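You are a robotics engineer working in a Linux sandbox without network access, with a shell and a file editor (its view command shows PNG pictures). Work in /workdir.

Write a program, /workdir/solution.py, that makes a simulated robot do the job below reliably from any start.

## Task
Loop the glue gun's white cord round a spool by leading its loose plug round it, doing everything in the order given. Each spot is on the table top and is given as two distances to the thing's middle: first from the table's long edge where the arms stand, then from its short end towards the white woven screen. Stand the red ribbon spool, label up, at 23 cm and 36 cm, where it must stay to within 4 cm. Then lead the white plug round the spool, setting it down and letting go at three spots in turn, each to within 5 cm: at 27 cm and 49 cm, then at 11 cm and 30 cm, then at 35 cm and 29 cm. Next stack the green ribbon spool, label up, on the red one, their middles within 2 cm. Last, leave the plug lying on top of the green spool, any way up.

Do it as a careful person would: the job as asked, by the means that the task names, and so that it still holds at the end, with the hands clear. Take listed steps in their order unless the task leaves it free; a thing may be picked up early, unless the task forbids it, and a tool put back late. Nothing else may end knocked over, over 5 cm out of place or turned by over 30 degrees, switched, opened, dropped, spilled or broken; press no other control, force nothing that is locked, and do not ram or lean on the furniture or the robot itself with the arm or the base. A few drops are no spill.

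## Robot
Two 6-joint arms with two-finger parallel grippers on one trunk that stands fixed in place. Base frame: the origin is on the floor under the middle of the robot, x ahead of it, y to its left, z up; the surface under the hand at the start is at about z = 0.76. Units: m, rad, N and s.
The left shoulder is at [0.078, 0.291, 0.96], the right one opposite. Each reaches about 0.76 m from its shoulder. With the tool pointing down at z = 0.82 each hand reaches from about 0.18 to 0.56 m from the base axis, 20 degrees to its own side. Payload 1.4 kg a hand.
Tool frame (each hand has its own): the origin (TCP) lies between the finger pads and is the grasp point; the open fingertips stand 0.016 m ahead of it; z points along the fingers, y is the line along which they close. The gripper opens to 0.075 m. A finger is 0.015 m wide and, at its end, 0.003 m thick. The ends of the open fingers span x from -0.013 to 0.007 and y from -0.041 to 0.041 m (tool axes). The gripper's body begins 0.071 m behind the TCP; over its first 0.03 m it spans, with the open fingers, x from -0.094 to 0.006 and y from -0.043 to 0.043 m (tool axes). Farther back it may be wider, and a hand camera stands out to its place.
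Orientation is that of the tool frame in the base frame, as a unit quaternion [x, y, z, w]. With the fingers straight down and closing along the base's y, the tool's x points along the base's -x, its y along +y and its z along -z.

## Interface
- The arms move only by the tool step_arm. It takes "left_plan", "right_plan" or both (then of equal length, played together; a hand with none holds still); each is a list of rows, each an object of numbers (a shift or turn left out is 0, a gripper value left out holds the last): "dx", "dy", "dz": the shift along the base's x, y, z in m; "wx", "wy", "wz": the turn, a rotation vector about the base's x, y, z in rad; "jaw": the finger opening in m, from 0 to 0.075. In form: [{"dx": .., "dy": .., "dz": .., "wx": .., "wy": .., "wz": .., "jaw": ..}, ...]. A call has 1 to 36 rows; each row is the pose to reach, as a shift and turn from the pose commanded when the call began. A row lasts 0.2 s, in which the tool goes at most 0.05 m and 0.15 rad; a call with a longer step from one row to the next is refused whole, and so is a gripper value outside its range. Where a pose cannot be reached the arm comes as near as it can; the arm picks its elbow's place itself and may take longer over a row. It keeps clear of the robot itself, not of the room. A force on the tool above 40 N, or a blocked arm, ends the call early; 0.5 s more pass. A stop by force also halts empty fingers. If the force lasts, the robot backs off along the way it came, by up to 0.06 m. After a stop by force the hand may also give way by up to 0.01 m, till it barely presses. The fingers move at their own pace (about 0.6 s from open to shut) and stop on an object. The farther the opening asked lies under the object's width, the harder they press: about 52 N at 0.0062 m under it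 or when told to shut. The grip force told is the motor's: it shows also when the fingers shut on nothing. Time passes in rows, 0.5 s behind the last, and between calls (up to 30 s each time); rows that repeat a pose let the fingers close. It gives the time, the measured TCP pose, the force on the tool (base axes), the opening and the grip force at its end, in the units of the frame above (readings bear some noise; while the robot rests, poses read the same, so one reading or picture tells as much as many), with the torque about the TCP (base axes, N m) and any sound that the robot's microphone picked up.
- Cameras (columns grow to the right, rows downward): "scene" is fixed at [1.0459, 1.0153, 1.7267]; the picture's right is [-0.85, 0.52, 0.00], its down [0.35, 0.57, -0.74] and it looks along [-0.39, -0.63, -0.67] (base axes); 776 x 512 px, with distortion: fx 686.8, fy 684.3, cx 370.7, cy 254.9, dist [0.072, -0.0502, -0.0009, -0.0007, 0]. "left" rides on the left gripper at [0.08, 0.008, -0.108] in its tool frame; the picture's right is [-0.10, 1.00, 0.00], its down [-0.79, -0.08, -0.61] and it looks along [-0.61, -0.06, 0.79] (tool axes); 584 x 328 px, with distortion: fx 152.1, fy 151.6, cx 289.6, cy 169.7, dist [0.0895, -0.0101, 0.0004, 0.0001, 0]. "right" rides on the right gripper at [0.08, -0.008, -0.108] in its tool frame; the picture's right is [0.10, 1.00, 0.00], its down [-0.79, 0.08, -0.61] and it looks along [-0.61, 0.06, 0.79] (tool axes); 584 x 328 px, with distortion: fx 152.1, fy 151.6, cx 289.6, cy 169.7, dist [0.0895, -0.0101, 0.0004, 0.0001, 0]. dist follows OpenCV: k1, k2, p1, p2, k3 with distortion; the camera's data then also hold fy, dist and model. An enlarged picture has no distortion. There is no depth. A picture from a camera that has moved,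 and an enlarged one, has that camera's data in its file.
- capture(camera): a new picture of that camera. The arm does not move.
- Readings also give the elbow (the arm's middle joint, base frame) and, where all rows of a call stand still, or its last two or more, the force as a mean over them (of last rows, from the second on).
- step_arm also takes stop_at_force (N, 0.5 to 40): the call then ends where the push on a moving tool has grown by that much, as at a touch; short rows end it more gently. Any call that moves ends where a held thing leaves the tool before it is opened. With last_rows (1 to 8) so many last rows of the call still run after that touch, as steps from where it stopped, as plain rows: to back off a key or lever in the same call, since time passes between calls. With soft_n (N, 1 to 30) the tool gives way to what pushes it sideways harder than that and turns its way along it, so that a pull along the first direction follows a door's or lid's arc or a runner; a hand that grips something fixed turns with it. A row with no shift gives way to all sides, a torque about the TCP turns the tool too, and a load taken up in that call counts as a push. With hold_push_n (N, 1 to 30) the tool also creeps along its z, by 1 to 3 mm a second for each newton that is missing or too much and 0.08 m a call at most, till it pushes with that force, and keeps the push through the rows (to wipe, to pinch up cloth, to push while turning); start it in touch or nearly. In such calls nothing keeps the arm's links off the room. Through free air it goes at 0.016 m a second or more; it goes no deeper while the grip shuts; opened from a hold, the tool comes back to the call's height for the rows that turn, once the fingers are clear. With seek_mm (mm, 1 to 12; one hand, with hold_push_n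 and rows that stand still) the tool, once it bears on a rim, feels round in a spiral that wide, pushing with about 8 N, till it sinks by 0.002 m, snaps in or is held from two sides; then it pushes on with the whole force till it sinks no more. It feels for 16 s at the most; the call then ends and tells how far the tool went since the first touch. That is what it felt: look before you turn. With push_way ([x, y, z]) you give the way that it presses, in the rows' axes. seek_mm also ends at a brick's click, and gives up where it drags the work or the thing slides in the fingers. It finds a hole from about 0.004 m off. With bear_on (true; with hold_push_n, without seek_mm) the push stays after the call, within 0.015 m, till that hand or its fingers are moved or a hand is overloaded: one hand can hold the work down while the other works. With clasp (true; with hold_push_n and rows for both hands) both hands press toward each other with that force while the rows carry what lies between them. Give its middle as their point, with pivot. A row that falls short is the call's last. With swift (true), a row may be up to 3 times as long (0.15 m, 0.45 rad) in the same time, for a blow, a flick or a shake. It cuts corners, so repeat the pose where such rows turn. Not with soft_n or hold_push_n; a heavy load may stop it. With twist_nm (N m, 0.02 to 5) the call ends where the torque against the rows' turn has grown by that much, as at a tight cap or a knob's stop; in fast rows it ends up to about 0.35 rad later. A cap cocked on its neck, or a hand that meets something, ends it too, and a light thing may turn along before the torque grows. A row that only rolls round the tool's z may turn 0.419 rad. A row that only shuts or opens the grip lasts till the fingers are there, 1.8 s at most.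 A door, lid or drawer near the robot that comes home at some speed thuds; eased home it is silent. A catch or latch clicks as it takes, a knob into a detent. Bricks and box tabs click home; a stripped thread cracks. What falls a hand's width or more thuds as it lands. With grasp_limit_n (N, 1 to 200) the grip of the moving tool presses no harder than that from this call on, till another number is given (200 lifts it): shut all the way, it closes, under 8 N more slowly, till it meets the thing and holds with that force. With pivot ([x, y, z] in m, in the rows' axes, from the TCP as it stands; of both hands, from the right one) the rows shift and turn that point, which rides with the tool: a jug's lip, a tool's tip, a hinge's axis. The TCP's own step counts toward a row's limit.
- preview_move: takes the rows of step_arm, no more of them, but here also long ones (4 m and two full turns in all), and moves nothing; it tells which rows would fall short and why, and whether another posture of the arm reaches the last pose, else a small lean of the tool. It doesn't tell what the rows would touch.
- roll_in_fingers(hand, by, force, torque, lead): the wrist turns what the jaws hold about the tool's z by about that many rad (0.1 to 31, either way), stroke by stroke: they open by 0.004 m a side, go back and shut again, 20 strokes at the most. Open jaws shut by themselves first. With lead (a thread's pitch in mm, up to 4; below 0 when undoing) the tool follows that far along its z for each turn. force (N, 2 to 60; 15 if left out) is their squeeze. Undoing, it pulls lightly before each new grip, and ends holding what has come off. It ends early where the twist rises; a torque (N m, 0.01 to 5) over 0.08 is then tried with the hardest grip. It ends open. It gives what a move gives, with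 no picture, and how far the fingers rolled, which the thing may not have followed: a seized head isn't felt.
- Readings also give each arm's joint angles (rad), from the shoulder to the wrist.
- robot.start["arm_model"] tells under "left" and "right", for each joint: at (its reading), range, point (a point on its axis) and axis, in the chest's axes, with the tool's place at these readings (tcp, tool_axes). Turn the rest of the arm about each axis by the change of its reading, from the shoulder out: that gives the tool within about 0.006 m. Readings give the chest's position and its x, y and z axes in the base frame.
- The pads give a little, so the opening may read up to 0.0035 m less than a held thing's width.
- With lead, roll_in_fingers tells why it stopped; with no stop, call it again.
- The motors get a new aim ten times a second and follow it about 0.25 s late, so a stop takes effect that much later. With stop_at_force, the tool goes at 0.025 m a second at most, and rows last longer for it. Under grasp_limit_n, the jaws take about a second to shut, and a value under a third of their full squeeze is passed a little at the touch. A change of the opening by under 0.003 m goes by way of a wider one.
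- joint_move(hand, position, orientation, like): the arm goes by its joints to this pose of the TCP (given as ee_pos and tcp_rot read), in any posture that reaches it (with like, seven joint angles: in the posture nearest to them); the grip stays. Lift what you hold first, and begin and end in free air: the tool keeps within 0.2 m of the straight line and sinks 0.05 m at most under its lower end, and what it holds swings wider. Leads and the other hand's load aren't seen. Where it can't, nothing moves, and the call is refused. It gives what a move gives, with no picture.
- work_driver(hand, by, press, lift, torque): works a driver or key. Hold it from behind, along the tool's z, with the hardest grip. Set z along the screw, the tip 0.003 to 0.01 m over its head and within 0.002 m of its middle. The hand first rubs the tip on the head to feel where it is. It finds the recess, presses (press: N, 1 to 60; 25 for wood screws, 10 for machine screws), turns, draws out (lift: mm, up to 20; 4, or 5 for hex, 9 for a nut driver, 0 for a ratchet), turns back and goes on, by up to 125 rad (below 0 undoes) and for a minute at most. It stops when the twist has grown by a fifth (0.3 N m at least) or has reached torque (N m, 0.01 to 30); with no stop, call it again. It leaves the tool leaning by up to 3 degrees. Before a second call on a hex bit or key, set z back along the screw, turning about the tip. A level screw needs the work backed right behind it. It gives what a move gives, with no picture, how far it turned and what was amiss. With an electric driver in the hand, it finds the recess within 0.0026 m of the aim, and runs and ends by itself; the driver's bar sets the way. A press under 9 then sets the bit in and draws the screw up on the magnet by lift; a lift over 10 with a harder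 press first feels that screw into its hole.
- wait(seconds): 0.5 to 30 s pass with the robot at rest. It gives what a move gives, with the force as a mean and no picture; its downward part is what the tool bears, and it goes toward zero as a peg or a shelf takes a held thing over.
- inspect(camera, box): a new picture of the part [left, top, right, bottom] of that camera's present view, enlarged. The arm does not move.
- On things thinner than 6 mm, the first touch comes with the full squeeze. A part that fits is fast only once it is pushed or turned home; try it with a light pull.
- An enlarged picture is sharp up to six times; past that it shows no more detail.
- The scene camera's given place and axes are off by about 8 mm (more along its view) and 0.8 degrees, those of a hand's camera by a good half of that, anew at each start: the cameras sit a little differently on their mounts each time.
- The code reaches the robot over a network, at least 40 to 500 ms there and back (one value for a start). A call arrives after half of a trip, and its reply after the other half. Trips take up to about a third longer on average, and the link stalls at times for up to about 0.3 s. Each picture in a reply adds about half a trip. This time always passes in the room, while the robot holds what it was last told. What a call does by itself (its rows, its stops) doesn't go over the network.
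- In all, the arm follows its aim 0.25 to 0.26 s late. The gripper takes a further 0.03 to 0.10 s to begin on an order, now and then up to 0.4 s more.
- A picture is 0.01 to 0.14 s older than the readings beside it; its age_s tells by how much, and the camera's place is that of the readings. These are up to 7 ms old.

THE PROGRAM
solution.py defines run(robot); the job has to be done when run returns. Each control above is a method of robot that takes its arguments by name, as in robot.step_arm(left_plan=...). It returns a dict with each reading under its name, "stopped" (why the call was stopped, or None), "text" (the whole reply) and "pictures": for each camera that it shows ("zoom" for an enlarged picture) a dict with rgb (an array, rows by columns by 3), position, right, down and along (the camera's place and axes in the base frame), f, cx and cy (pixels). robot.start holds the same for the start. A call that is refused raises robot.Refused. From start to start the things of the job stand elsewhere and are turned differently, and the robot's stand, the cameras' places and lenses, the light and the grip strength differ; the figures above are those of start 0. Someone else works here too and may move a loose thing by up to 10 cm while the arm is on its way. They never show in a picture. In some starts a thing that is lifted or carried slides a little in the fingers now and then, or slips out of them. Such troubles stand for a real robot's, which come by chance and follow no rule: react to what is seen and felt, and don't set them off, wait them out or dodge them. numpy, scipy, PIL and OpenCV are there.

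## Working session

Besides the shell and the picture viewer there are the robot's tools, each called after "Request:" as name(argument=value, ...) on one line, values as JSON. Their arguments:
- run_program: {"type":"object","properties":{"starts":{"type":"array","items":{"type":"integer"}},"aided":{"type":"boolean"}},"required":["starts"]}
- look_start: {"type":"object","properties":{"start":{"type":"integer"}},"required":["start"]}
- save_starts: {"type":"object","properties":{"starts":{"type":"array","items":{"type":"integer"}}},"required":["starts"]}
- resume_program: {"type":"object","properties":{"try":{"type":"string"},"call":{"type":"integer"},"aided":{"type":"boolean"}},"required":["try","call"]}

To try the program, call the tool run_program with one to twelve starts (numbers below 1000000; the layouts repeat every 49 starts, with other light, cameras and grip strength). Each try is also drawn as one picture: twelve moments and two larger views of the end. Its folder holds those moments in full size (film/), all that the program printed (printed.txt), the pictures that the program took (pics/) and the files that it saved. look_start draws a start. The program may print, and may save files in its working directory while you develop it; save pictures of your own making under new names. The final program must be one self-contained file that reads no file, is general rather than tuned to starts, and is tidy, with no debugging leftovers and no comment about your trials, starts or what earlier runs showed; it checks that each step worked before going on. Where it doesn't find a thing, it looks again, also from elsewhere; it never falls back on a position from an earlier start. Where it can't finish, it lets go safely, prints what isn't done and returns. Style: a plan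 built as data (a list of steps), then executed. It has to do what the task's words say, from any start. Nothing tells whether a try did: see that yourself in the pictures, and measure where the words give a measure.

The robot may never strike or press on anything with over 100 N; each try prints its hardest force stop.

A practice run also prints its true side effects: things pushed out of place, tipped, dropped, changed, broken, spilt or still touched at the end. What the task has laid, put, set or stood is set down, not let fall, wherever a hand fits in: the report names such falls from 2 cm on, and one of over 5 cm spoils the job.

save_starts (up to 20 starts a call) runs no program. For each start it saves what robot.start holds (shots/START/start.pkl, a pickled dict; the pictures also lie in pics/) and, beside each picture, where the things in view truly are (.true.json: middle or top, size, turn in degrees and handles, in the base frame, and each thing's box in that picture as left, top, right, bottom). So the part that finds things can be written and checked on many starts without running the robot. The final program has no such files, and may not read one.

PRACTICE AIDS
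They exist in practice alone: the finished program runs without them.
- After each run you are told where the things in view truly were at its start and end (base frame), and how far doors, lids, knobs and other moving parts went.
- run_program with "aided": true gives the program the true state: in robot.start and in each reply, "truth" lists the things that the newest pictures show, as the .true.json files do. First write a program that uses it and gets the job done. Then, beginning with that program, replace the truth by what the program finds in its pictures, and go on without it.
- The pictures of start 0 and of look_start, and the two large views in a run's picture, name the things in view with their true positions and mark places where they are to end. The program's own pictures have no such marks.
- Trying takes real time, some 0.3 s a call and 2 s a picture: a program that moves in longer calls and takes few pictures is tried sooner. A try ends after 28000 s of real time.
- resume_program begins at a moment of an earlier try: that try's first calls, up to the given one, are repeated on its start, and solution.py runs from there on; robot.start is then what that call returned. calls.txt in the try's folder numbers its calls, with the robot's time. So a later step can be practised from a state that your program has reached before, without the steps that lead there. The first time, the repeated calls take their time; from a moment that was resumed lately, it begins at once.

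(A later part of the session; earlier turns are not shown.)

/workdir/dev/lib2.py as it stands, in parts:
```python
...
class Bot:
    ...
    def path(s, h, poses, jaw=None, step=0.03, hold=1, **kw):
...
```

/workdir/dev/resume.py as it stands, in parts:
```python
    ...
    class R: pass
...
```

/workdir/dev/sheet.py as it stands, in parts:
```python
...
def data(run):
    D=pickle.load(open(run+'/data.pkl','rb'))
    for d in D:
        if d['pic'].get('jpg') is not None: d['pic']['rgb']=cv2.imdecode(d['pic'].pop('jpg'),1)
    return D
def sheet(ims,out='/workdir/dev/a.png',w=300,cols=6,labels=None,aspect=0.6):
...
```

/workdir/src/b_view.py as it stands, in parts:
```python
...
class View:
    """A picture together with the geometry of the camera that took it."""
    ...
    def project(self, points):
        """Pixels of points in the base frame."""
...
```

```bash
cd /workdir; for s in 0 11; do echo == $s; grep -v -e '  down' -e '^spool' -e '  off' -e '^edge' runs/014_start$s/log.txt | cut -c1-170; done
```

```text
== 0
corner [0.1886 0.4541 0.76  ] 0.5788 goal [0.4223 0.0964 0.76  ]
   PLUG [0.61, -0.019, 0.78] 156.0 1 [[0.499, -0.042, 0.777], [0.334, -0.108, 0.777]] call 19
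PLAN red right 20.6265
  at [ 0.0064  0.0039 -0.0012]
  opening 0.0686
   PLUG [0.61, -0.019, 0.78] 156.0 1 [[0.428, 0.08, 0.777], [0.334, -0.108, 0.777]] call 38
SPOT1 [ 0.4636 -0.0332  0.76  ]
  plan left 4.2627 take/put 0.9676 2.935 lean twist tip short [-52.  23.  11. 103.]
  plan right 0.32 take/put 0.0 0.0 lean twist tip short [46. -0. -0. -0.]
   PLUG [0.61, -0.019, 0.78] 156.0 1 [[0.428, 0.08, 0.777], [0.334, -0.108, 0.777]] call 41
   PLUG [0.61, -0.019, 0.78] 156.0 1 [[0.428, 0.08, 0.777], [0.334, -0.108, 0.777]] call 43
  opening 0.0298 [0.0042 0.0022 0.0013]
   PLUG [0.618, -0.02, 0.781] 153.0 2 [[0.428, 0.08, 0.777], [0.334, -0.108, 0.777]] call 46
   PLUG [0.465, -0.038, 0.79] 153.0 1 [[0.428, 0.08, 0.777], [0.334, -0.108, 0.777]] call 48
  carried True 0.0298
   PLUG [0.472, -0.034, 0.781] 153.0 3 [[0.428, 0.08, 0.777], [0.334, -0.108, 0.777]] call 54
   PLUG [0.474, -0.033, 0.78] 167.0 2 [[0.428, 0.08, 0.777], [0.334, -0.108, 0.777]] call 57
spot1 plug [0.474, -0.033, 0.78] 167.0 2 [[0.428, 0.08, 0.777], [0.334, -0.108, 0.777]] [([0.723, -0.13, 0.773], 90.0)] call 58
SPOT2 [0.3017 0.1552 0.76  ]
  plan right 1.7766 take/put 0.1746 1.322 lean twist tip short [40. -0. -6.  9.]
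   PLUG [0.474, -0.033, 0.78] 167.0 2 [[0.428, 0.08, 0.777], [0.334, -0.108, 0.777]] call 60
   PLUG [0.474, -0.033, 0.78] 167.0 2 [[0.428, 0.08, 0.777], [0.334, -0.108, 0.777]] call 63
  opening 0.0293 [-0.0005 -0.0011 -0.0014]
   PLUG [0.478, -0.033, 0.782] 167.0 7 [[0.428, 0.08, 0.777], [0.334, -0.108, 0.777]] call 66
   PLUG [0.32, 0.142, 0.788] 137.0 3 [[0.429, 0.08, 0.777], [0.334, -0.108, 0.777]] call 77
  carried True 0.0304
   PLUG [0.322, 0.147, 0.781] 137.0 2 [[0.429, 0.079, 0.777], [0.334, -0.108, 0.777]] call 82
   TEXT ["right hand out of reach, approached as far as the arm can: row 4 (row 4: the arm would meet the robot's body; short by 0.011 m and 0.0 rad)"]
   PLUG [0.321, 0.147, 0.78] 158.0 2 [[0.429, 0.079, 0.777], [0.334, -0.108, 0.777]] call 85
spot2 plug [0.321, 0.147, 0.78] 158.0 2 [[0.428, 0.08, 0.777], [0.334, -0.108, 0.777]] [] call 89
SPOT3 [0.5416 0.1676 0.76  ]
  plan left 0.5864 take/put 0.1 0.4064 lean twist tip short [11. -0.  6. 26.]
   PLUG [0.321, 0.147, 0.78] 158.0 2 [[0.428, 0.08, 0.777], [0.334, -0.108, 0.777]] call 94
   PLUG [0.321, 0.147, 0.78] 158.0 2 [[0.428, 0.08, 0.777], [0.334, -0.108, 0.777]] call 96
  opening 0.0296 [ 0.0007  0.0016 -0.0008]
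   PLUG [0.318, 0.148, 0.781] 158.0 1 [[0.428, 0.08, 0.777], [0.334, -0.108, 0.777]] call 99
   TEXT ['right hand out of reach, approached as far as the arm can: row 15 (row 15: the arm would meet the other arm; short by 0.02 m and 0.07 rad)']
   TEXT ['right hand out of reach, approached as far as the arm can: row 1 (row 1: the arm would meet the other arm; short by 0.013 m and 0.017 rad)']
   TEXT ['right hand out of reach, approached as far as the arm can: row 7 (row 7: the arm would meet the other arm; short by 0.011 m and 0.017 rad)']
   TEXT ['right hand out of reach, approached as far as the arm can: row 2 (row 2: the arm would meet the other arm; short by 0.01 m and 0.017 rad)']
   TEXT ['right hand out of reach, approached as far as the arm can: row 2 (row 2: the arm would meet the other arm; short by 0.01 m and 0.0 rad)']
   TEXT ['right hand out of reach, approached as far as the arm can: row 1 (row 1: the arm would meet the other arm; short by 0.004 m and 0.0 rad)']
   TEXT ['right hand out of reach, approached as far as the arm can: row 1 (row 1: the arm would meet the other arm; short by 0.004 m and 0.0 rad)']
   TEXT ['right hand out of reach, approached as far as the arm can: row 1 (row 1: the arm would meet the other arm; short by 0.004 m and 0.0 rad)']
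   TEXT ['right hand out of reach, approached as far as the arm can: row 1 (row 1: the arm would meet the other arm; short by 0.004 m and 0.0 rad)']
   TEXT ['right hand out of reach, approached as far as the arm can: row 1 (row 1: the arm would meet the other arm; short by 0.004 m and 0.0 rad)']
   TEXT ['right hand out of reach, approached as far as the arm can: row 1 (row 1: the arm would meet the other arm; short by 0.004 m and 0.0 rad)']
   TEXT ['right hand out of reach, approached as far as the arm can: row 1 (row 1: the arm would meet the other arm; short by 0.004 m and 0.0 rad)']
   TEXT ['right hand out of reach, approached as far as the arm can: row 1 (row 1: the arm would meet the other arm; short by 0.004 m and 0.0 rad)']
   TEXT ['right hand out of reach, approached as far as the arm can: row 1 (row 1: the arm would meet the other arm; short by 0.004 m and 0.0 rad)']
   TEXT ['left hand out of reach, approached as far as the arm can: row 1 (row 1: the arm would meet the other arm; short by 0.01 m and 0.07 rad)']
   PLUG [0.318, 0.148, 0.78] 158.0 2 [[0.428, 0.08, 0.777], [0.334, -0.108, 0.777]] call 117
  carried False 0.0296
   PLUG [0.318, 0.148, 0.78] 158.0 2 [[0.428, 0.08, 0.777], [0.334, -0.108, 0.777]] call 122
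   TEXT ['left hand out of reach, approached as far as the arm can: row 1 (row 1: the arm would meet the other arm; short by 0.004 m and 0.105 rad)']
   PLUG [0.318, 0.148, 0.78] 159.0 2 [[0.428, 0.08, 0.777], [0.334, -0.108, 0.777]] call 125
spot3 plug [0.318, 0.148, 0.78] 159.0 2 [[0.428, 0.08, 0.777], [0.334, -0.108, 0.777]] [] call 129
NUDGE
  plan left 0.0003 take/put 0.0 0.0003 lean twist tip short [ 0. -0. -0. -0.]
  plan right 0.438 take/put 0.0 0.078 lean twist tip short [52. -0. -0. -0.]
   PLUG [0.318, 0.148, 0.78] 159.0 2 [[0.428, 0.08, 0.777], [0.334, -0.108, 0.777]] call 132
   PLUG [0.318, 0.148, 0.78] 159.0 2 [[0.428, 0.08, 0.777], [0.334, -0.108, 0.777]] call 134
  opening 0.0296 [-0.0007  0.0003 -0.001 ]
   PLUG [0.317, 0.148, 0.78] 160.0 2 [[0.428, 0.08, 0.777], [0.334, -0.108, 0.777]] call 137
   PLUG [0.538, 0.166, 0.788] 160.0 2 [[0.553, 0.111, 0.777], [0.334, -0.108, 0.777]] call 139
  carried True 0.0296
   PLUG [0.539, 0.166, 0.781] 160.0 2 [[0.553, 0.111, 0.777], [0.334, -0.108, 0.777]] call 145
   PLUG [0.537, 0.166, 0.781] 159.0 7 [[0.553, 0.111, 0.777], [0.334, -0.108, 0.777]] call 148
PLAN green left 22.9183
PLAN green left 22.9183
  at [ 0.002  -0.0011 -0.0011]
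  opening 0.0686
   PLUG [0.537, 0.166, 0.78] 159.0 6 [[0.554, 0.111, 0.777], [0.557, 0.112, 0.811]] call 180
stacked plug [0.537, 0.166, 0.78] 159.0 6 [[0.554, 0.111, 0.777], [0.557, 0.112, 0.811]] [] call 181
  plan left 1.9433 take/put 1.7653 0.018 lean twist tip short [23. 17.  6. -9.]
  plan right 3.3698 take/put 2.9698 0.0 lean twist tip short [57. 17.  6. -0.]
   PLUG [0.537, 0.166, 0.78] 159.0 6 [[0.554, 0.111, 0.777], [0.557, 0.112, 0.811]] call 184
   PLUG [0.535, 0.164, 0.78] 158.0 3 [[0.555, 0.104, 0.777], [0.562, 0.109, 0.811]] call 187
  opening 0.0304 [-0.0005  0.0009 -0.0033]
   PLUG [0.531, 0.16, 0.78] 170.0 3 [[0.558, 0.1, 0.777], [0.564, 0.103, 0.811]] call 191
   PLUG [0.549, 0.118, 0.867] 88.0 4 [[0.558, 0.1, 0.777], [0.563, 0.102, 0.811]] call 194
  carried True 0.0295
   PLUG [0.551, 0.116, 0.848] 88.0 5 [[0.558, 0.1, 0.777], [0.564, 0.101, 0.811]] call 202
   PLUG [0.546, 0.112, 0.842] 141.0 50 [[0.558, 0.1, 0.777], [0.565, 0.101, 0.811]] call 205
end plug [0.546, 0.112, 0.842] 141.0 50 [[0.558, 0.1, 0.777], [0.565, 0.101, 0.811]] [] call 208
shifts [array([0.0014, 0.0023, 0.004 ]), array([-0.0021, -0.0026, -0.0002])] [array([0.0003, 0.0003, 0.0004]), array([0.0002, 0.0002, 0.0005])]
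== 11
corner [0.229  0.3891 0.76  ] 2.0613 goal [0.4718 0.0376 0.76  ]
   PLUG [0.611, -0.067, 0.78] 5.0 1 [[0.509, -0.083, 0.777], [0.34, -0.191, 0.777]] call 20
PLAN red right 20.6265
  at [0.001  0.0007 0.0007]
  opening 0.0686
   PLUG [0.611, -0.067, 0.78] 5.0 1 [[0.473, 0.04, 0.777], [0.34, -0.191, 0.777]] call 41
SPOT1 [ 0.5164 -0.0909  0.76  ]
  plan left 1.432 take/put 0.3137 0.7583 lean twist tip short [52. 11. -6. 43.]
  plan right 1.1034 take/put 0.2236 0.5198 lean twist tip short [-52. -11.  -6. -43.]
   PLUG [0.611, -0.067, 0.78] 5.0 1 [[0.473, 0.04, 0.777], [0.34, -0.191, 0.777]] call 44
   PLUG [0.611, -0.067, 0.78] 5.0 1 [[0.473, 0.04, 0.777], [0.34, -0.191, 0.777]] call 47
  opening 0.0295 [ 0.001  -0.0003 -0.0027]
   PLUG [0.614, -0.068, 0.782] -2.0 11 [[0.473, 0.04, 0.777], [0.34, -0.191, 0.777]] call 51
   PLUG [0.515, -0.093, 0.799] -33.0 5 [[0.473, 0.04, 0.777], [0.34, -0.191, 0.777]] call 53
  carried True 0.0295
   PLUG [0.52, -0.091, 0.781] -33.0 5 [[0.473, 0.04, 0.777], [0.34, -0.191, 0.777]] call 60
   PLUG [0.543, -0.107, 0.78] -9.0 1 [[0.473, 0.04, 0.777], [0.34, -0.191, 0.777]] call 63
NUDGE
  plan left 1.3127 take/put 0.3536 0.6391 lean twist tip short [ 46.   6. -11.  26.]
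  plan right 0.12 take/put 0.0 0.0 lean twist tip short [-17.  -0.  -0.  -0.]
   PLUG [0.543, -0.107, 0.78] -9.0 1 [[0.473, 0.04, 0.777], [0.34, -0.191, 0.777]] call 66
   PLUG [0.543, -0.107, 0.78] -9.0 1 [[0.473, 0.04, 0.777], [0.34, -0.191, 0.777]] call 69
  opening 0.0295 [ 0.0002  0.0012 -0.0019]
   PLUG [0.546, -0.108, 0.781] -5.0 3 [[0.473, 0.04, 0.777], [0.34, -0.191, 0.777]] call 72
   PLUG [0.518, -0.093, 0.785] -5.0 3 [[0.473, 0.04, 0.777], [0.34, -0.191, 0.777]] call 75
  carried True 0.0295
   PLUG [0.523, -0.091, 0.781] -5.0 3 [[0.473, 0.04, 0.777], [0.34, -0.191, 0.777]] call 83
   PLUG [0.532, -0.096, 0.78] -5.0 1 [[0.473, 0.04, 0.777], [0.34, -0.191, 0.777]] call 86
spot1 plug [0.532, -0.096, 0.78] -5.0 1 [[0.473, 0.04, 0.777], [0.34, -0.191, 0.777]] [([0.773, -0.18, 0.773], 90.0), ([0.871, 0.031, 0.792], 74.0)] call 87
SPOT2 [0.3497 0.0933 0.76  ]
  plan right 1.0237 take/put 0.0 0.6637 lean twist tip short [-52.  -0.  -0.   9.]
   PLUG [0.532, -0.096, 0.78] -5.0 1 [[0.473, 0.04, 0.777], [0.34, -0.191, 0.777]] call 90
   PLUG [0.532, -0.096, 0.78] -5.0 1 [[0.473, 0.04, 0.777], [0.34, -0.191, 0.777]] call 93
  opening 0.0293 [ 0.002   0.0007 -0.0003]
   PLUG [0.536, -0.096, 0.781] -2.0 6 [[0.473, 0.04, 0.777], [0.34, -0.191, 0.777]] call 96
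   PLUG [0.344, 0.09, 0.788] -39.0 11 [[0.477, 0.038, 0.777], [0.329, -0.188, 0.777]] call 108
  carried True 0.0295
   PLUG [0.347, 0.095, 0.781] -39.0 9 [[0.477, 0.038, 0.777], [0.329, -0.188, 0.777]] call 113
   PLUG [0.297, 0.039, 0.779] -25.0 51 [[0.478, 0.038, 0.777], [0.329, -0.188, 0.777]] call 116
spot2 plug [0.297, 0.038, 0.779] -25.0 51 [[0.478, 0.039, 0.777], [0.329, -0.188, 0.777]] [] call 120
NUDGE
  plan left 0.0 take/put 0.0 0.0 lean twist tip short [ 0. -0. -0. -0.]
  plan right 0.08 take/put 0.0 0.0 lean twist tip short [-11.  -0.  -0.  -0.]
   PLUG [0.297, 0.038, 0.779] -25.0 51 [[0.478, 0.039, 0.777], [0.329, -0.188, 0.777]] call 125
   PLUG [0.297, 0.038, 0.779] -25.0 51 [[0.478, 0.039, 0.777], [0.329, -0.188, 0.777]] call 128
  opening 0.0293 [ 0.0008 -0.0006 -0.0004]
   PLUG [0.297, 0.032, 0.778] -27.0 31 [[0.482, 0.052, 0.777], [0.329, -0.188, 0.777]] call 131
   PLUG [0.347, 0.087, 0.787] -27.0 32 [[0.513, 0.087, 0.777], [0.329, -0.188, 0.777]] call 133
  carried True 0.0293
   PLUG [0.349, 0.087, 0.778] -27.0 32 [[0.515, 0.088, 0.777], [0.329, -0.188, 0.777]] call 139
   PLUG [0.347, 0.082, 0.775] -21.0 50 [[0.515, 0.088, 0.777], [0.329, -0.188, 0.777]] call 142
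SPOT3 [0.5892 0.1119 0.76  ]
  plan left 2.215 take/put 0.8262 1.2288 lean twist tip short [-23.  -6.  -6.  17.]
   PLUG [0.347, 0.082, 0.775] -21.0 50 [[0.515, 0.088, 0.777], [0.329, -0.188, 0.777]] call 145
   PLUG [0.347, 0.082, 0.775] -21.0 50 [[0.515, 0.088, 0.777], [0.329, -0.188, 0.777]] call 147
  opening 0.0293 [-0.0007  0.0018 -0.0017]
   PLUG [0.348, 0.081, 0.776] -29.0 49 [[0.515, 0.088, 0.777], [0.329, -0.188, 0.777]] call 150
   TEXT ['right hand out of reach, approached as far as the arm can: row 13 (row 13: the arm would meet the other arm; short by 0.03 m and 0.105 rad)']
   TEXT ['right hand out of reach, approached as far as the arm can: row 1 (row 1: the arm would meet the other arm; short by 0.013 m and 0.017 rad)']
   PLUG [0.589, 0.107, 0.783] -160.0 46 [[0.528, 0.124, 0.777], [0.329, -0.188, 0.777]] call 165
  carried True 0.0295
   PLUG [0.59, 0.107, 0.777] -160.0 46 [[0.526, 0.124, 0.777], [0.329, -0.188, 0.777]] call 170
   PLUG [0.583, 0.107, 0.778] -34.0 49 [[0.503, 0.126, 0.777], [0.329, -0.188, 0.777]] call 173
spot3 plug [0.583, 0.107, 0.778] -34.0 49 [[0.503, 0.126, 0.777], [0.329, -0.188, 0.777]] [([0.871, 0.031, 0.792], 74.0)] call 177
PLAN green left 27.502
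  at [ 0.0009 -0.0018 -0.    ]
  opening 0.0691
   PLUG [0.583, 0.107, 0.778] -34.0 49 [[0.503, 0.126, 0.777], [0.498, 0.119, 0.811]] call 211
stacked plug [0.583, 0.107, 0.778] -34.0 49 [[0.503, 0.126, 0.777], [0.498, 0.119, 0.811]] [] call 212
  plan left 2.339 take/put 2.001 0.018 lean twist tip short [-46.  17. -17.  -9.]
  plan right 1.4844 take/put 1.0844 0.0 lean twist tip short [-57.  17.  -0.  -0.]
   PLUG [0.583, 0.107, 0.778] -34.0 49 [[0.503, 0.126, 0.777], [0.498, 0.119, 0.811]] call 215
   PLUG [0.583, 0.107, 0.778] -34.0 49 [[0.503, 0.126, 0.777], [0.498, 0.119, 0.811]] call 217
  opening 0.0314 [0.0055 0.0024 0.0038]
   PLUG [0.586, 0.102, 0.775] -21.0 49 [[0.503, 0.126, 0.777], [0.498, 0.119, 0.811]] call 220
   PLUG [0.496, 0.119, 0.854] -98.0 47 [[0.503, 0.126, 0.777], [0.475, 0.127, 0.811]] call 222
  carried True 0.031
   PLUG [0.498, 0.121, 0.843] -97.0 47 [[0.503, 0.126, 0.777], [0.475, 0.127, 0.811]] call 225
   PLUG [0.538, 0.072, 0.78] -21.0 1 [[0.503, 0.126, 0.777], [0.475, 0.127, 0.811]] call 228
end plug [0.538, 0.072, 0.78] -21.0 1 [[0.503, 0.126, 0.777], [0.475, 0.127, 0.811]] [] call 231
shifts [array([-0.0059,  0.001 ,  0.0032]), array([ 0.0013,  0.0005, -0.0043])] [array([0.0005, 0.0002, 0.001 ]), array([0.0021, 0.0013, 0.0044])]
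```

```bash
cd /workdir && python3 - <<'EOF'
import sys; sys.path.insert(0,'dev')
from sheet import *
for f in ('a_head','b_view'): exec(open(f'/workdir/src/{f}.py').read())
ims=[];L=[]
for r in ('014_start11','014_start0'):
  D=data('runs/'+r)
  for d in D:
    if d['cam']=='scene' and d['tag'] in('spot1','spot2','spot3','stacked','end') and (r[-2:]=='11' or d['tag'] in('spot1','spot2','end')):
        v=View(d['pic']); c=v.project(np.array([0.58,0.05,0.76])).astype(int)
        ims.append(np.pad(v.rgb,((200,200),(200,200),(0,0)))[c[1]+200-110:c[1]+200+110,c[0]+200-170:c[0]+200+170]); L.append(r+d['tag'])
sheet(ims,w=450,cols=4,labels=L,aspect=0.65)
EOF
```

```text
(no output)
```

View /workdir/dev/a.png

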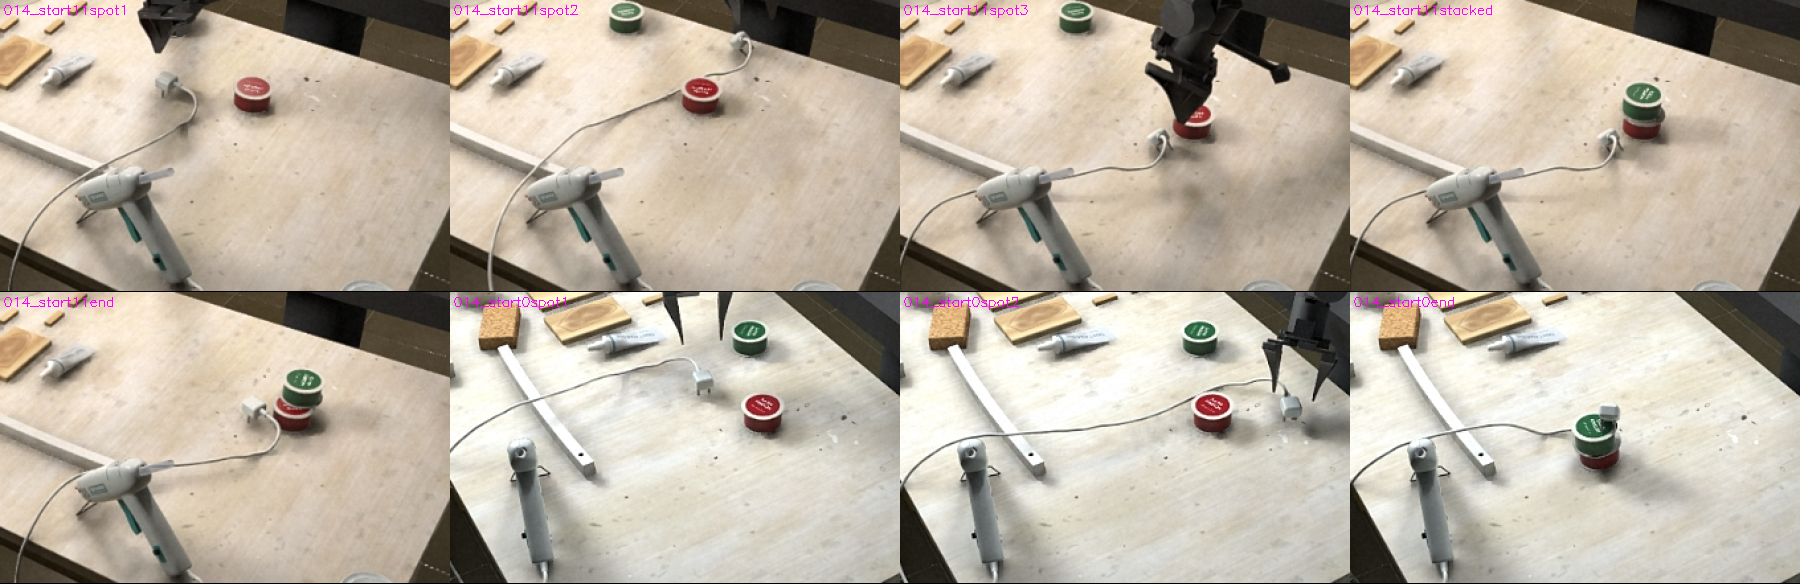

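```bash
cd /workdir && python3 -c "import mujoco;print(mujoco.__version__)"; mkdir -p sur && cat > sur/model.py <<'EOF'
"""Own rough model of cord, plug and spools. Frame: red spool's goal is the origin, table top z=0."""
import numpy as np, mujoco, cv2
from scipy.spatial.transform import Rotation as R
from scipy.interpolate import CubicSpline
P0=dict(EI=6e-4,w=0.03,mp=0.025,ms=0.015,mu=0.6,GJ=0.8,damp=0.15,seg=0.03)
def rest_curve(px,py,yaw,wob=0):
    c=np.radians(yaw+90); d=np.array([np.cos(c),np.sin(c),0]); P=np.array([px,py,0.029])
    e=P+0.03*d; k=e+0.04*d-[0,0,0.004]
    h=abs((np.degrees(c)+180)%360-180)
    ys=k[1]+0.02*d[1]-0.01
    pts=[e,e+0.02*d,k]
    if h>100:
        s=np.sign(d[1]) or 1
        pts+=[[k[0]+0.012,k[1]+s*0.025*min(1,(180-h)/40),0.008]]
        pts+=[[0.5*(k[0]+0.293)+0.02,k[1]+s*0.035*min(1,(180-h)/40),0.004]]
    elif k[0]<0.2: pts+=[[0.5*(k[0]+0.293),0.5*(k[1]+ys)+0.01*d[1],0.008]]
    ye=min(ys-0.04,-0.17)
    if k[0]<0.27: pts+=[[0.293,ys,0.031]]
    pts+=[[0.39,min(0.5*(ys+ye),-0.135),0.018],[0.475,ye,0.004],[0.52,ye+0.005,-0.08],[0.53,ye+0.05,-0.25],[0.53,0.0,-0.31],[0.52,0.16,-0.2],[0.5,0.21,-0.04],[0.46,0.19,0.01],[0.43,0.14,0.016]]
    pts=np.array(pts,float); t=np.r_[0,np.cumsum(np.linalg.norm(np.diff(pts,axis=0),axis=1))]
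    q=CubicSpline(t,pts)(np.linspace(0,t[-1],600)); return P,q
class Sim:
    def __init__(s,px,py,yaw,red=(0,0),green=(-0.1,-0.2),**kw):
        p=s.p={**P0,**kw}
        P,q=rest_curve(px,py,yaw); L=np.r_[0,np.cumsum(np.linalg.norm(np.diff(q,axis=0),axis=1))]; s.L=L[-1]
        n=int(round(L[-1]/p['seg'])); q=np.stack([np.interp(np.linspace(0,L[-1],n+1),L,q[:,i]) for i in range(3)],1)[::-1]; l=L[-1]/n
        f=lambda v:' '.join('%.6f'%x for x in v); k=p['EI']/l
        x=''
        for i in range(n):
            x+=f'<body name="c{i}" pos="{f(q[i]-(q[i-1] if i else 0))}"><joint type="ball" stiffness="{k}" damping="{k*p["damp"]}" armature="2e-6"/><geom type="capsule" size="0.0025" fromto="0 0 0 {f(q[i+1]-q[i])}" mass="{p["w"]*l}" contype="2" conaffinity="1"/>'
        x+=f'''<body name="plug" pos="{f(P-q[n-1])}" euler="0 0 {yaw}"><geom type="box" size="0.015 0.017 0.0125" mass="{p['mp']*0.9}"/>
        <geom type="box" size="0.001 0.003 0.008" pos="0.0065 0 -0.0205" mass="{p['mp']*0.05}"/><geom type="box" size="0.001 0.003 0.008" pos="-0.0065 0 -0.0205" mass="{p['mp']*0.05}"/>
        <geom type="capsule" size="0.004" fromto="0 0.017 0 0 0.028 0" mass="0.0005" contype="2" conaffinity="1"/></body>'''+'</body>'*n
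        sp=lambda nm,c:f'''<body name="{nm}" pos="{c[0]} {c[1]} 0.017"><freejoint/><geom type="cylinder" size="0.031 0.015" mass="{p['ms']*0.8}"/><geom type="cylinder" size="0.035 0.001" pos="0 0 0.016" mass="{p['ms']*0.1}"/><geom type="cylinder" size="0.035 0.001" pos="0 0 -0.016" mass="{p['ms']*0.1}"/></body>'''
        xml=f'''<mujoco><option timestep="0.004" integrator="implicitfast" cone="elliptic" impratio="10"><flag multiccd="enable"/></option><default><geom friction="{p['mu']} 0.005 0.0001" solref="0.01 1" solimp="0.95 0.99 0.001"/></default><worldbody>
        <geom type="box" size="0.35 0.8 0.015" pos="0.12 -0.44 -0.015"/><geom type="box" size="0.0125 0.18 0.013" pos="0.293 -0.22 0.013"/>
        <geom type="capsule" size="0.002" fromto="0.345 -0.085 0.002 0.375 -0.06 0.05"/><geom type="capsule" size="0.002" fromto="0.395 -0.098 0.002 0.375 -0.06 0.05"/><geom type="capsule" size="0.002" fromto="0.395 -0.098 0.002 0.345 -0.085 0.002"/>
        <geom type="capsule" size="0.012" fromto="0.365 -0.1 0.045 0.395 0.0 0.13"/><geom type="capsule" size="0.013" fromto="0.39 0 0.1 0.42 0.1 0.02"/>
        {x}{sp('red',red)}{sp('green',green)}<body name="hand" mocap="true"/><body name="hold" mocap="true"/></worldbody>
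        <equality><weld body1="hand" body2="plug" active="false" solref="0.01 1" relpose="0 0 0 1 0 0 0" torquescale="0.1"/><weld body1="hold" body2="red" active="false" relpose="0 0 0 1 0 0 0" solref="0.01 1" torquescale="0.1"/></equality></mujoco>'''
        s.m=mujoco.MjModel.from_xml_string(xml); s.d=mujoco.MjData(s.m); s.n=n; s.frames=[]; s.maxred=0; s.red0=np.array(red); s.run(1.5)
    def run(s,t):
        for _ in range(max(1,int(t/0.04))): mujoco.mj_step(s.m,s.d,10)
        s.maxred=max(s.maxred,np.linalg.norm(s.pos('red')[:2]-s.red0))
    def pos(s,n='plug'): return s.d.body(n).xpos.copy()
    def rot(s,n='plug'): return s.d.body(n).xmat.reshape(3,3).copy()
    def state(s):
        r=s.rot(); return s.pos(),np.degrees(np.arctan2(-r[0,1],r[1,1])),np.degrees(np.arccos(np.clip(r[2,2],-1,1)))
    def cord(s): return np.array([s.pos(f'c{i}') for i in range(s.n)]+[s.pos()])
    def grab(s): s.d.mocap_pos[0]=s.pos(); s.d.mocap_quat[0]=s.d.body('plug').xquat; s.d.eq_active[0]=1
    def hold(s,on): s.d.mocap_pos[1]=s.pos('red'); s.d.mocap_quat[1]=s.d.body('red').xquat; s.d.eq_active[1]=on; s.run(0.04 if on else 1.5)
    def move(s,pos,turn=0,rotvec=None,v=0.1):
        p0=s.d.mocap_pos[0].copy(); r0=R.from_quat(s.d.mocap_quat[0],scalar_first=True); rv=np.radians([0,0,turn]) if rotvec is None else np.array(rotvec)
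        n=int(max(np.linalg.norm(pos-p0)/v,np.linalg.norm(rv)/0.7)/0.04)+1
        for a in np.linspace(0,1,n+1)[1:]:
            s.d.mocap_pos[0]=p0+a*(pos-p0); s.d.mocap_quat[0]=(R.from_rotvec(a*rv)*r0).as_quat(scalar_first=True); s.run(0.04)
    def height(s):
        pts=np.array([[x*0.015,y*0.017,z*0.0125] for x in(-1,1) for y in(-1,1) for z in(-1,1)]+[[x*0.0075,y*0.003,-0.0285] for x in(-1,1) for y in(-1,1)]+[[0,0.03,0]])
        return -(pts@s.rot().T)[:,2].min()
    def release(s,level=0.0):
        s.move(np.r_[s.d.mocap_pos[0][:2],level+s.height()+0.0003]); s.run(1.0); s.d.eq_active[0]=0; s.run(2.5)
    def put(s,n,pos):
        a=s.m.jnt_qposadr[s.m.body(n).jntadr[0]]; s.d.qpos[a:a+7]=[*pos,1,0,0,0]; s.run(1.0)
    def winding(s):
        c=s.cord()[:,:2]-s.pos('red')[:2]; c=c[np.linalg.norm(c,axis=1)>0.036]; a=np.unwrap(np.arctan2(c[:,1],c[:,0])); return np.degrees(a[-1]-a[0])
    def snap(s,tag=''):
        im=np.full((260,330,3),255,np.uint8); T=lambda p:(int(130+p[0]*400),int(150-p[1]*400))
        cv2.rectangle(im,T((-0.23,0.36)),T((0.47,-0.4)),(200,200,200),1); cv2.rectangle(im,T((0.28,-0.04)),T((0.305,-0.4)),(150,150,150),1); cv2.line(im,T((0.37,-0.09)),T((0.42,0.1)),(150,150,150),3)
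        for g in((0.04,-0.13),(-0.12,0.06),(0.12,0.07),): cv2.circle(im,T(g),20,(225,225,225),1)
        cv2.circle(im,T((0,0)),1,(0,0,0),-1); cv2.circle(im,T(s.pos('red')),14,(0,0,220),1); cv2.circle(im,T(s.pos('green')),14,(0,160,0),1)
        c=s.cord()
        for a,b in zip(c,c[1:]):
            z=(a[2]+b[2])/2; cv2.line(im,T(a),T(b),(180,180,180) if z<-0.003 else (0,0,0) if z<0.006 else (255,80,0) if z<0.034 else (200,0,255),2)
        r=s.rot(); P=s.pos(); cv2.circle(im,T(P),6,(0,120,255),-1); cv2.line(im,T(P),T(P-0.04*r[:,2]),(0,0,0),1)
        cv2.putText(im,f'{tag} t{s.state()[2]:.0f} z{P[2]*1000:.0f}',(2,12),0,0.42,(0,0,0),1); s.frames.append(im)
def save(rows,out='/workdir/dev/a.png',scale=1.0):
    n=max(map(len,rows)); im=np.vstack([np.hstack(r+[r[0]*0]*(n-len(r))) for r in rows]); cv2.imwrite(out,cv2.resize(im,None,fx=scale,fy=scale,interpolation=cv2.INTER_AREA))
EOF
cat > sur/fit.py <<'EOF'
from model import *
import time,sys
def V(x,y,z,o): return np.array([x-o[0],y-o[1],z])
def wrap(a): return (a+180)%360-180
def scen(show=False,**kw):
    out=[];rows=[]
    def to(s,x,y,dz,yaw,o): s.move(V(x,y,0.029+dz,o),wrap(yaw-s.state()[1]))
    def obs(s,x,y,yaw,o,tilt=2):
        p,a,t=s.state(); out.append((np.linalg.norm((p-V(x,y,0,o))[:2])*100,wrap(a-yaw),t-tilt)); s.snap()
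    def red(s,x,y,o): out.append((np.linalg.norm((s.pos('red')-V(x,y,0,o))[:2])*100,0,0))
    o=(0.43,0.09); s=Sim(0.18,-0.109,156,red=(-0.002,-0.009),**kw); obs(s,0.61,-0.019,156,o)
    s.grab(); to(s,0.467,-0.039,0.025,-140,o); s.release(); obs(s,0.507,-0.034,-163,o)
    s.grab(); to(s,0.512,-0.1,0.0,-162,o); to(s,0.461,-0.045,0.02,-90,o); s.release(); obs(s,0.523,-0.042,-160,o)
    s.grab(); to(s,0.43,-0.06,0.015,-168,o); to(s,0.34,-0.03,0.015,-178,o); to(s,0.3,0.05,0.015,174,o); to(s,0.315,0.145,0.015,165,o); s.release(); obs(s,0.316,0.143,-175,o); red(s,0.428,0.081,o)
    s.grab(); to(s,0.308,0.139,0.001,-155,o); to(s,0.249,0.176,0.001,-146,o); red(s,0.414,0.112,o); s.release(); obs(s,0.27,0.169,-153,o); rows.append(s.frames)
    o=(0.48,0.04); s=Sim(0.131,-0.107,5,red=(-0.004,0),green=(-0.14,-0.23),**kw); obs(s,0.611,-0.067,5,o)
    s.grab(); to(s,0.611,-0.067,0.03,-8,o); to(s,0.486,-0.1,0.06,-21,o); to(s,0.52,-0.091,0.01,-33,o); s.release(); obs(s,0.543,-0.107,-9,o)
    s.grab(); to(s,0.523,-0.091,0.005,-5,o); s.release(); obs(s,0.532,-0.096,-5,o)
    s.grab(); s.hold(1)
    for a,r,y in((-110,0.115,-2),(-140,0.115,0),(-165,0.15,-4),(-188,0.17,-12)): to(s,0.473+r*np.cos(np.radians(a)),0.04+r*np.sin(np.radians(a)),0.008,y,o)
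    to(s,0.347,0.095,0.008,-39,o); s.release(); obs(s,0.297,0.039,-25,o,51); s.hold(0); red(s,0.478,0.039,o)
    s.grab(); to(s,0.349,0.087,0.008,-27,o); red(s,0.512,0.074,o); s.release(); obs(s,0.347,0.082,-21,o,50); rows.append(s.frames)
    if show: save(rows); print(np.round(out,1).T, s.L)
    e=np.array(out); return np.mean(np.minimum(e[:,0],6)+np.minimum(abs(e[:,1]),45)/15+np.minimum(abs(e[:,2]),60)/40)
if __name__=='__main__':
    t=time.time(); print(scen(True,**eval(sys.argv[1]) if len(sys.argv)>1 else {}),time.time()-t)
EOF
cd sur && python3 fit.py
```

```text
3.10.0
[[  0.    2.3   4.3   0.6   1.7   1.6   1.    0.2   2.4   0.6   8.    0.2
    4.8   0.4]
 [ -2.6  25.1  25.6  30.3   0.    0.    6.1  -0.3 -19.5 -21.9 -73.    0.
    0.  -64.1]
 [ -0.2   0.7   0.9  -0.3   0.    0.    0.    1.5   5.    4.8 -21.2   0.
    0.  -19.9]] 1.38609311772669
3.0132484796818675 25.146921634674072
```

View /workdir/dev/a.png

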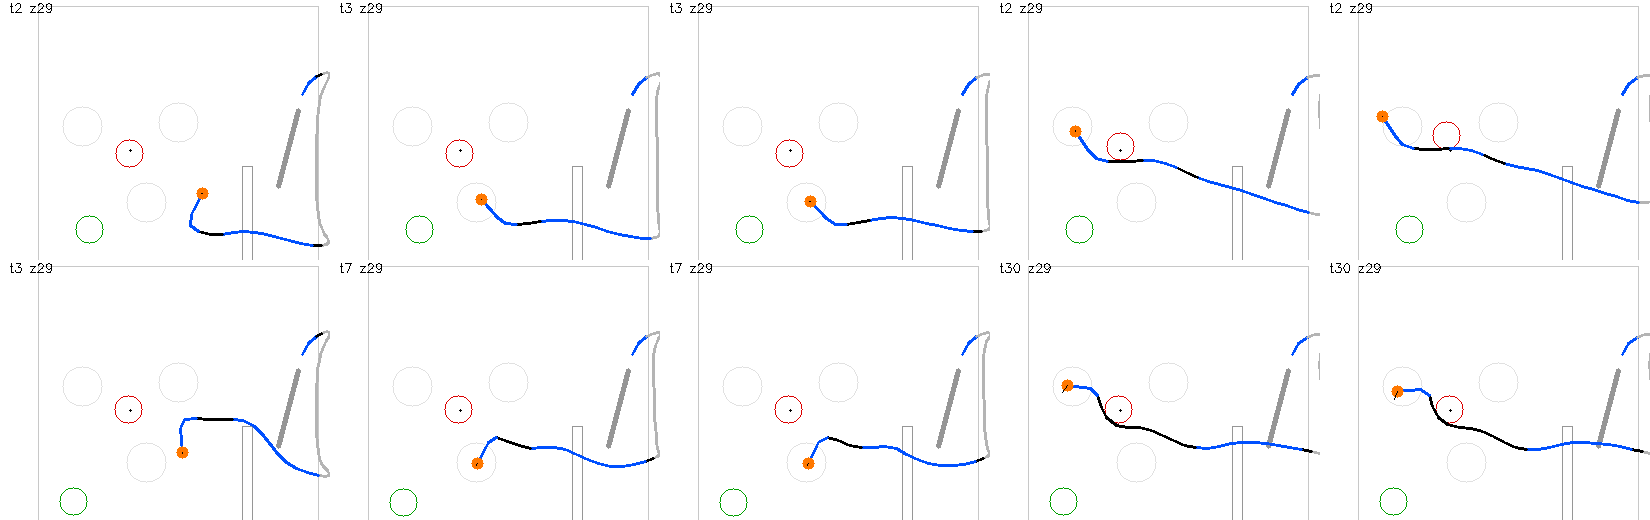

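```bash
cd /workdir/sur && cat > grid.py <<'EOF'
import os; os.environ['OMP_NUM_THREADS']='1'
from fit import *
from multiprocessing import Pool
rng=np.random.default_rng(0)
def f(k):
    try: return scen(**k),k
    except Exception as e: return 99,k
if __name__=='__main__':
    K=[dict(EI=round(float(np.exp(rng.uniform(np.log(7e-4),np.log(6e-3)))),5),mp=round(float(np.exp(rng.uniform(np.log(.008),np.log(.06)))),4),ms=round(float(np.exp(rng.uniform(np.log(.012),np.log(.07)))),4),mu=round(rng.uniform(0.3,0.9),2),seg=0.036) for _ in range(60)]
    with Pool(2) as p: r=p.map(f,K,1)
    for e,k in sorted(r,key=lambda x:x[0])[:14]: print(round(e,2),k)
EOF
time python3 grid.py
```

```text
2.2 {'EI': 0.00225, 'mp': 0.0526, 'ms': 0.0506, 'mu': 0.3, 'seg': 0.036}
2.25 {'EI': 0.00406, 'mp': 0.0283, 'ms': 0.0651, 'mu': 0.52, 'seg': 0.036}
2.26 {'EI': 0.00402, 'mp': 0.0503, 'ms': 0.035, 'mu': 0.74, 'seg': 0.036}
2.44 {'EI': 0.00305, 'mp': 0.0297, 'ms': 0.0404, 'mu': 0.53, 'seg': 0.036}
2.46 {'EI': 0.00457, 'mp': 0.0207, 'ms': 0.06, 'mu': 0.76, 'seg': 0.036}
2.46 {'EI': 0.00453, 'mp': 0.0287, 'ms': 0.0288, 'mu': 0.4, 'seg': 0.036}
2.47 {'EI': 0.00184, 'mp': 0.0398, 'ms': 0.018, 'mu': 0.33, 'seg': 0.036}
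2.48 {'EI': 0.00076, 'mp': 0.035, 'ms': 0.0355, 'mu': 0.32, 'seg': 0.036}
2.5 {'EI': 0.00465, 'mp': 0.0224, 'ms': 0.022, 'mu': 0.9, 'seg': 0.036}
2.53 {'EI': 0.00399, 'mp': 0.0247, 'ms': 0.02, 'mu': 0.55, 'seg': 0.036}
2.54 {'EI': 0.00229, 'mp': 0.0265, 'ms': 0.0536, 'mu': 0.39, 'seg': 0.036}
2.55 {'EI': 0.00357, 'mp': 0.0218, 'ms': 0.0305, 'mu': 0.77, 'seg': 0.036}
2.57 {'EI': 0.00447, 'mp': 0.0238, 'ms': 0.0204, 'mu': 0.55, 'seg': 0.036}
2.58 {'EI': 0.00234, 'mp': 0.0257, 'ms': 0.0169, 'mu': 0.62, 'seg': 0.036}
real	7m13.877s
user	14m10.287s
sys	0m0.167s
```

```bash
cd /workdir/sur && cat > cmp.py <<'EOF'
from model import *
import sys; sys.path.insert(0,'../dev')
from sheet import data,sheet
for f in ('a_head','b_view'): exec(open(f'/workdir/src/{f}.py').read())
D=[d for d in data('../runs/013_start0')]
o=np.array([0.43,0.09,0.76])
W=[(0.441,-0.035,0.781,-133),(0.303,-0.017,0.781,-123),(0.206,-0.001,0.782,-113),(0.279,0.004,0.787,-122),(0.357,-0.012,0.787,-132),(0.455,-0.038,0.788,-142),(0.36,-0.014,0.915,-132),(0.258,-0.012,0.998,-132),(0.265,0.067,0.946,-146)]
idx=[0,1,2,3,4,5,6,7,10]
ims=[np.ascontiguousarray(cv2.resize(D[i]['pic']['rgb'],None,fx=2,fy=2)) for i in idx]
v=View(D[0]['pic'])
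red=v.project(np.array([0.428,0.081,0.794])); r,g,b=np.moveaxis(D[0]['pic']['rgb'].astype(float),-1,0); m=(r-g>70); ys,xs=np.nonzero(m); k=np.hypot(xs-red[0],ys-red[1])<30; off=np.array([xs[k].mean(),ys[k].mean()-3])-red
for col,kw in(((255,0,0),dict(EI=7e-4,mu=0.4)),((0,200,0),dict(EI=2e-3,mu=0.5)),((0,0,255),dict(EI=5e-3,mu=0.5))):
    s=Sim(0.18,-0.109,156,seg=0.036,**kw); s.grab(); s.move(np.array([0.512,-0.1,0.789])-o,42)
    for im,(x,y,z,a) in zip(ims,W):
        s.move(np.array([x,y,z+0.008])-o,(a-s.state()[1]+180)%360-180); s.run(1)
        cv2.polylines(im,[((v.project(s.cord()+o)+off)*2).astype(np.int32)],False,col,1,cv2.LINE_AA)
sheet([im[200:860,180:1060] for im in [ims[i] for i in(2,3,5,6,7,8)]],w=600,cols=3,aspect=0.75)
EOF
python3 cmp.py
```

```text
(no output)
```

View /workdir/dev/a.png

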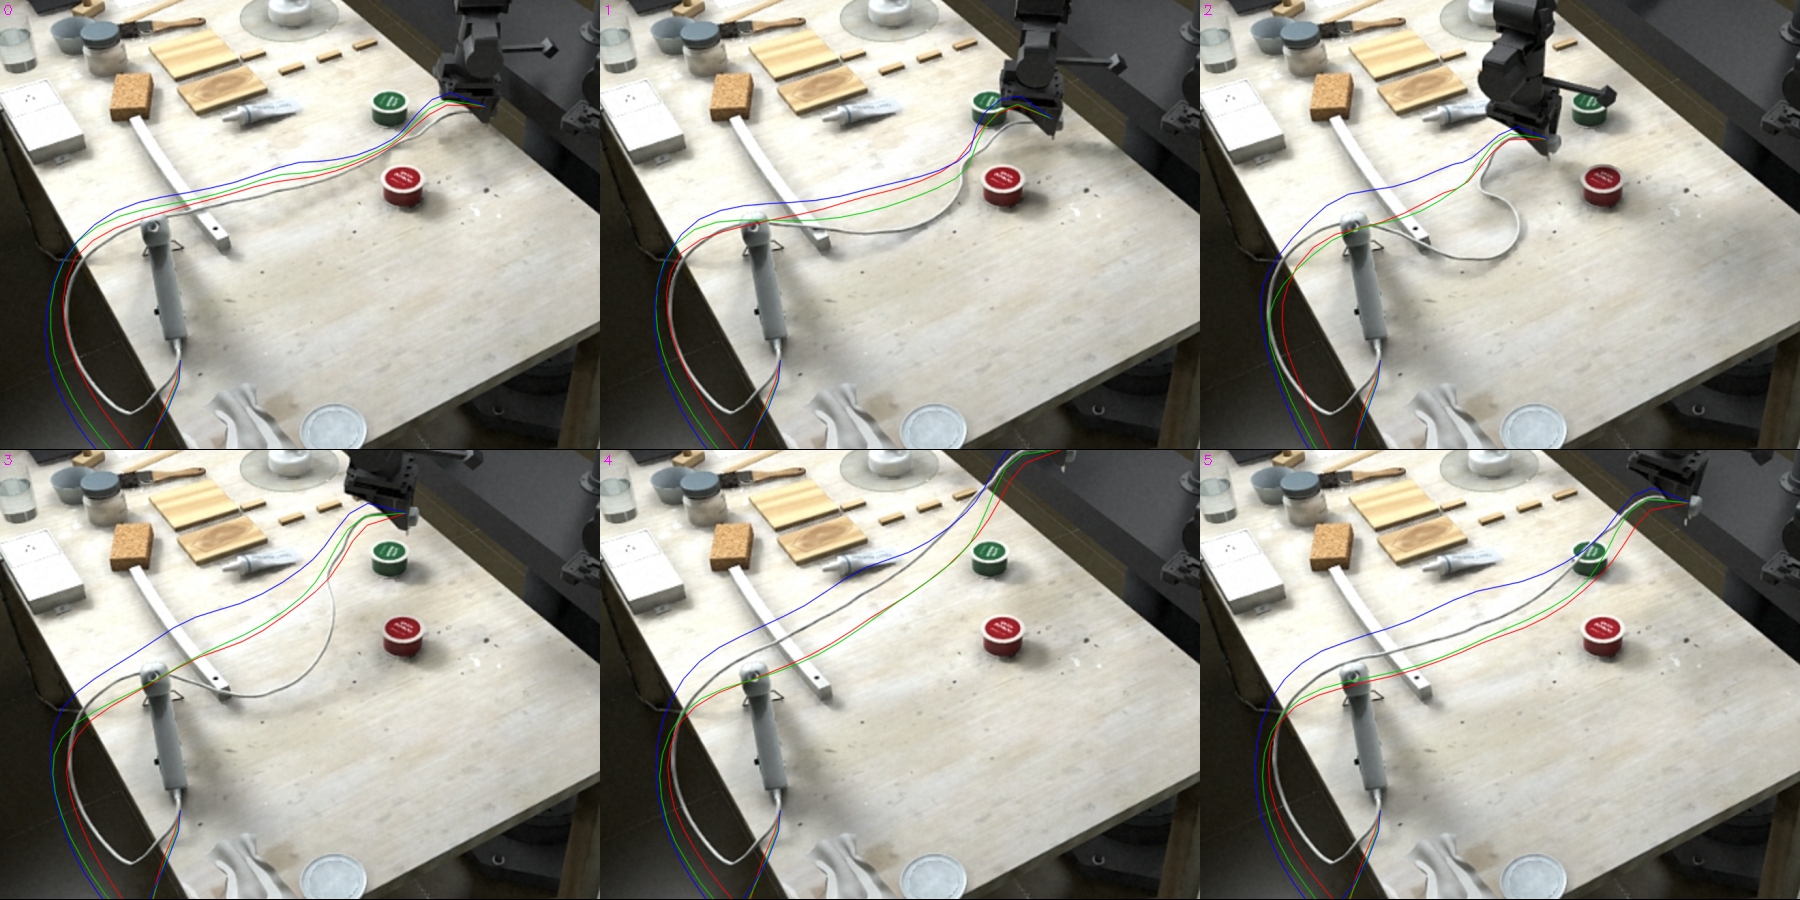

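```bash
cd /workdir/sur && python3 - <<'EOF'
s=open('model.py').read()
s=s.replace("mu=0.6,GJ=0.8,damp=0.15,seg=0.03)","mu=0.4,muc=1.0,mus=0.5,damp=0.15,seg=0.036,pin=0.0065,deep=0.24)")
s=s.replace("def rest_curve(px,py,yaw,wob=0):","def rest_curve(px,py,yaw,deep):").replace("rest_curve(px,py,yaw);","rest_curve(px,py,yaw,p['deep']);")
s=s.replace("[0.52,ye+0.005,-0.08],[0.53,ye+0.05,-0.25],[0.53,0.0,-0.31],[0.52,0.16,-0.2],[0.5,0.21,-0.04]","[0.515,ye+0.01,-0.06],[0.52,ye+0.06,-0.75*deep],[0.52,0.02,-deep],[0.515,0.16,-0.65*deep],[0.495,0.205,-0.03]")
s=s.replace('''mass="{p["w"]*l}" contype''','''mass="{p["w"]*l}" priority="2" friction="{p["muc"]}" contype''')
s=s.replace('pos="0.0065 0 -0.0205"','''pos="{p['pin']} 0 -0.0205"''').replace('pos="-0.0065 0 -0.0205"','''pos="-{p['pin']} 0 -0.0205"''')
s=s.replace('<geom type="cylinder" size="0.035 0.001"','''<geom type="cylinder" priority="1" friction="{p['mus']}" size="0.035 0.001"''')
open('model.py','w').write(s)
EOF
cat > fit2.py <<'EOF'
import os; os.environ['OMP_NUM_THREADS']='1'
from fit import *
import pickle
sys.path.insert(0,'../dev')
from sheet import data
for f in ('a_head','b_view'): exec(open(f'/workdir/src/{f}.py').read().replace('def wrap','def wrap2'))
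D=data('../runs/013_start0'); v=View(D[0]['pic']); o=np.array([0.43,0.09,0.76])
red=v.project(np.array([0.428,0.081,0.794])); r,g,b=np.moveaxis(D[0]['pic']['rgb'].astype(float),-1,0); ys,xs=np.nonzero(r-g>70); k=np.hypot(xs-red[0],ys-red[1])<30; off=np.array([xs[k].mean(),ys[k].mean()-3])-red
W=[(0.441,-0.035,0.781,-133),(0.303,-0.017,0.781,-123),(0.206,-0.001,0.782,-113),(0.279,0.004,0.787,-122),(0.357,-0.012,0.787,-132),(0.455,-0.038,0.788,-142),(0.36,-0.014,0.915,-132),(0.258,-0.012,0.998,-132)]
T={2:((0,0),[(180,213),(260,192),(340,172),(400,145),(440,118),(128,412)]),3:((600,0),[(800,223),(850,231),(900,229),(940,212),(960,185),(965,160),(990,130),(730,412)]),5:((1200,0),[(1380,226),(1420,250),(1460,259),(1500,251),(1518,228),(1505,202),(1482,190),(1490,160),(1330,412)]),
6:((0,450),[(180,677),(220,692),(270,692),(310,668),(332,625),(330,575),(350,535),(132,862)]),7:((600,450),[(680,712),(720,672),(780,645),(860,598),(930,545),(980,490),(732,862)])}
def shapes(**kw):
    s=Sim(0.18,-0.109,156,**kw); s.grab(); s.move(np.array([0.512,-0.1,0.789])-o,42); E=[]
    for i,(x,y,z,a) in enumerate(W):
        s.move(np.array([x,y,z+0.008])-o,(a-s.state()[1]+180)%360-180); s.run(0.5)
        if i in T:
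            pts=((np.array(T[i][1])-T[i][0])/0.6818+[180,200])/2; c=s.cord()+o; c=np.stack([np.interp(np.linspace(0,len(c)-1,400),np.arange(len(c)),c[:,j]) for j in range(3)],1)
            E.append(np.linalg.norm(pts[:,None]-(v.project(c)+off),axis=-1).min(1).mean())
    return np.mean(E)
N=['EI','mp','ms','mu','muc','deep']
def f(x):
    k=dict(zip(N,np.exp(x).round(5).tolist()))
    try: a,b=scen(**k),shapes(**k)
    except Exception as e: return 99,0,0,k
    return a+b/8,a,b,k
if __name__=='__main__':
    from multiprocessing import Pool
    rng=np.random.default_rng(1); m=np.log([1.5e-3,0.025,0.025,0.35,1.0,0.24]); sd=np.array([0.6,0.5,0.5,0.35,0.35,0.15]); A=[]
    with Pool(2) as p:
        for it in range(5):
            X=m+sd*rng.normal(size=(22,6)); A+=[(*r,x) for r,x in zip(p.map(f,X,1),X)]; A.sort(key=lambda r:r[0])
            top=np.array([a[4] for a in A[:6]]); m=top.mean(0); sd=0.5*sd+0.5*top.std(0)
    for a in A[:8]: print(np.round(a[:3],2),a[3])
EOF
nohup python3 fit2.py > fit2.out 2>&1 &
cd /workdir && python3 dev/sheet.py runs/014_start11 "d['cam']!='scene' and 'plug' in d['tag']" 225
```

```text
(no output)
```

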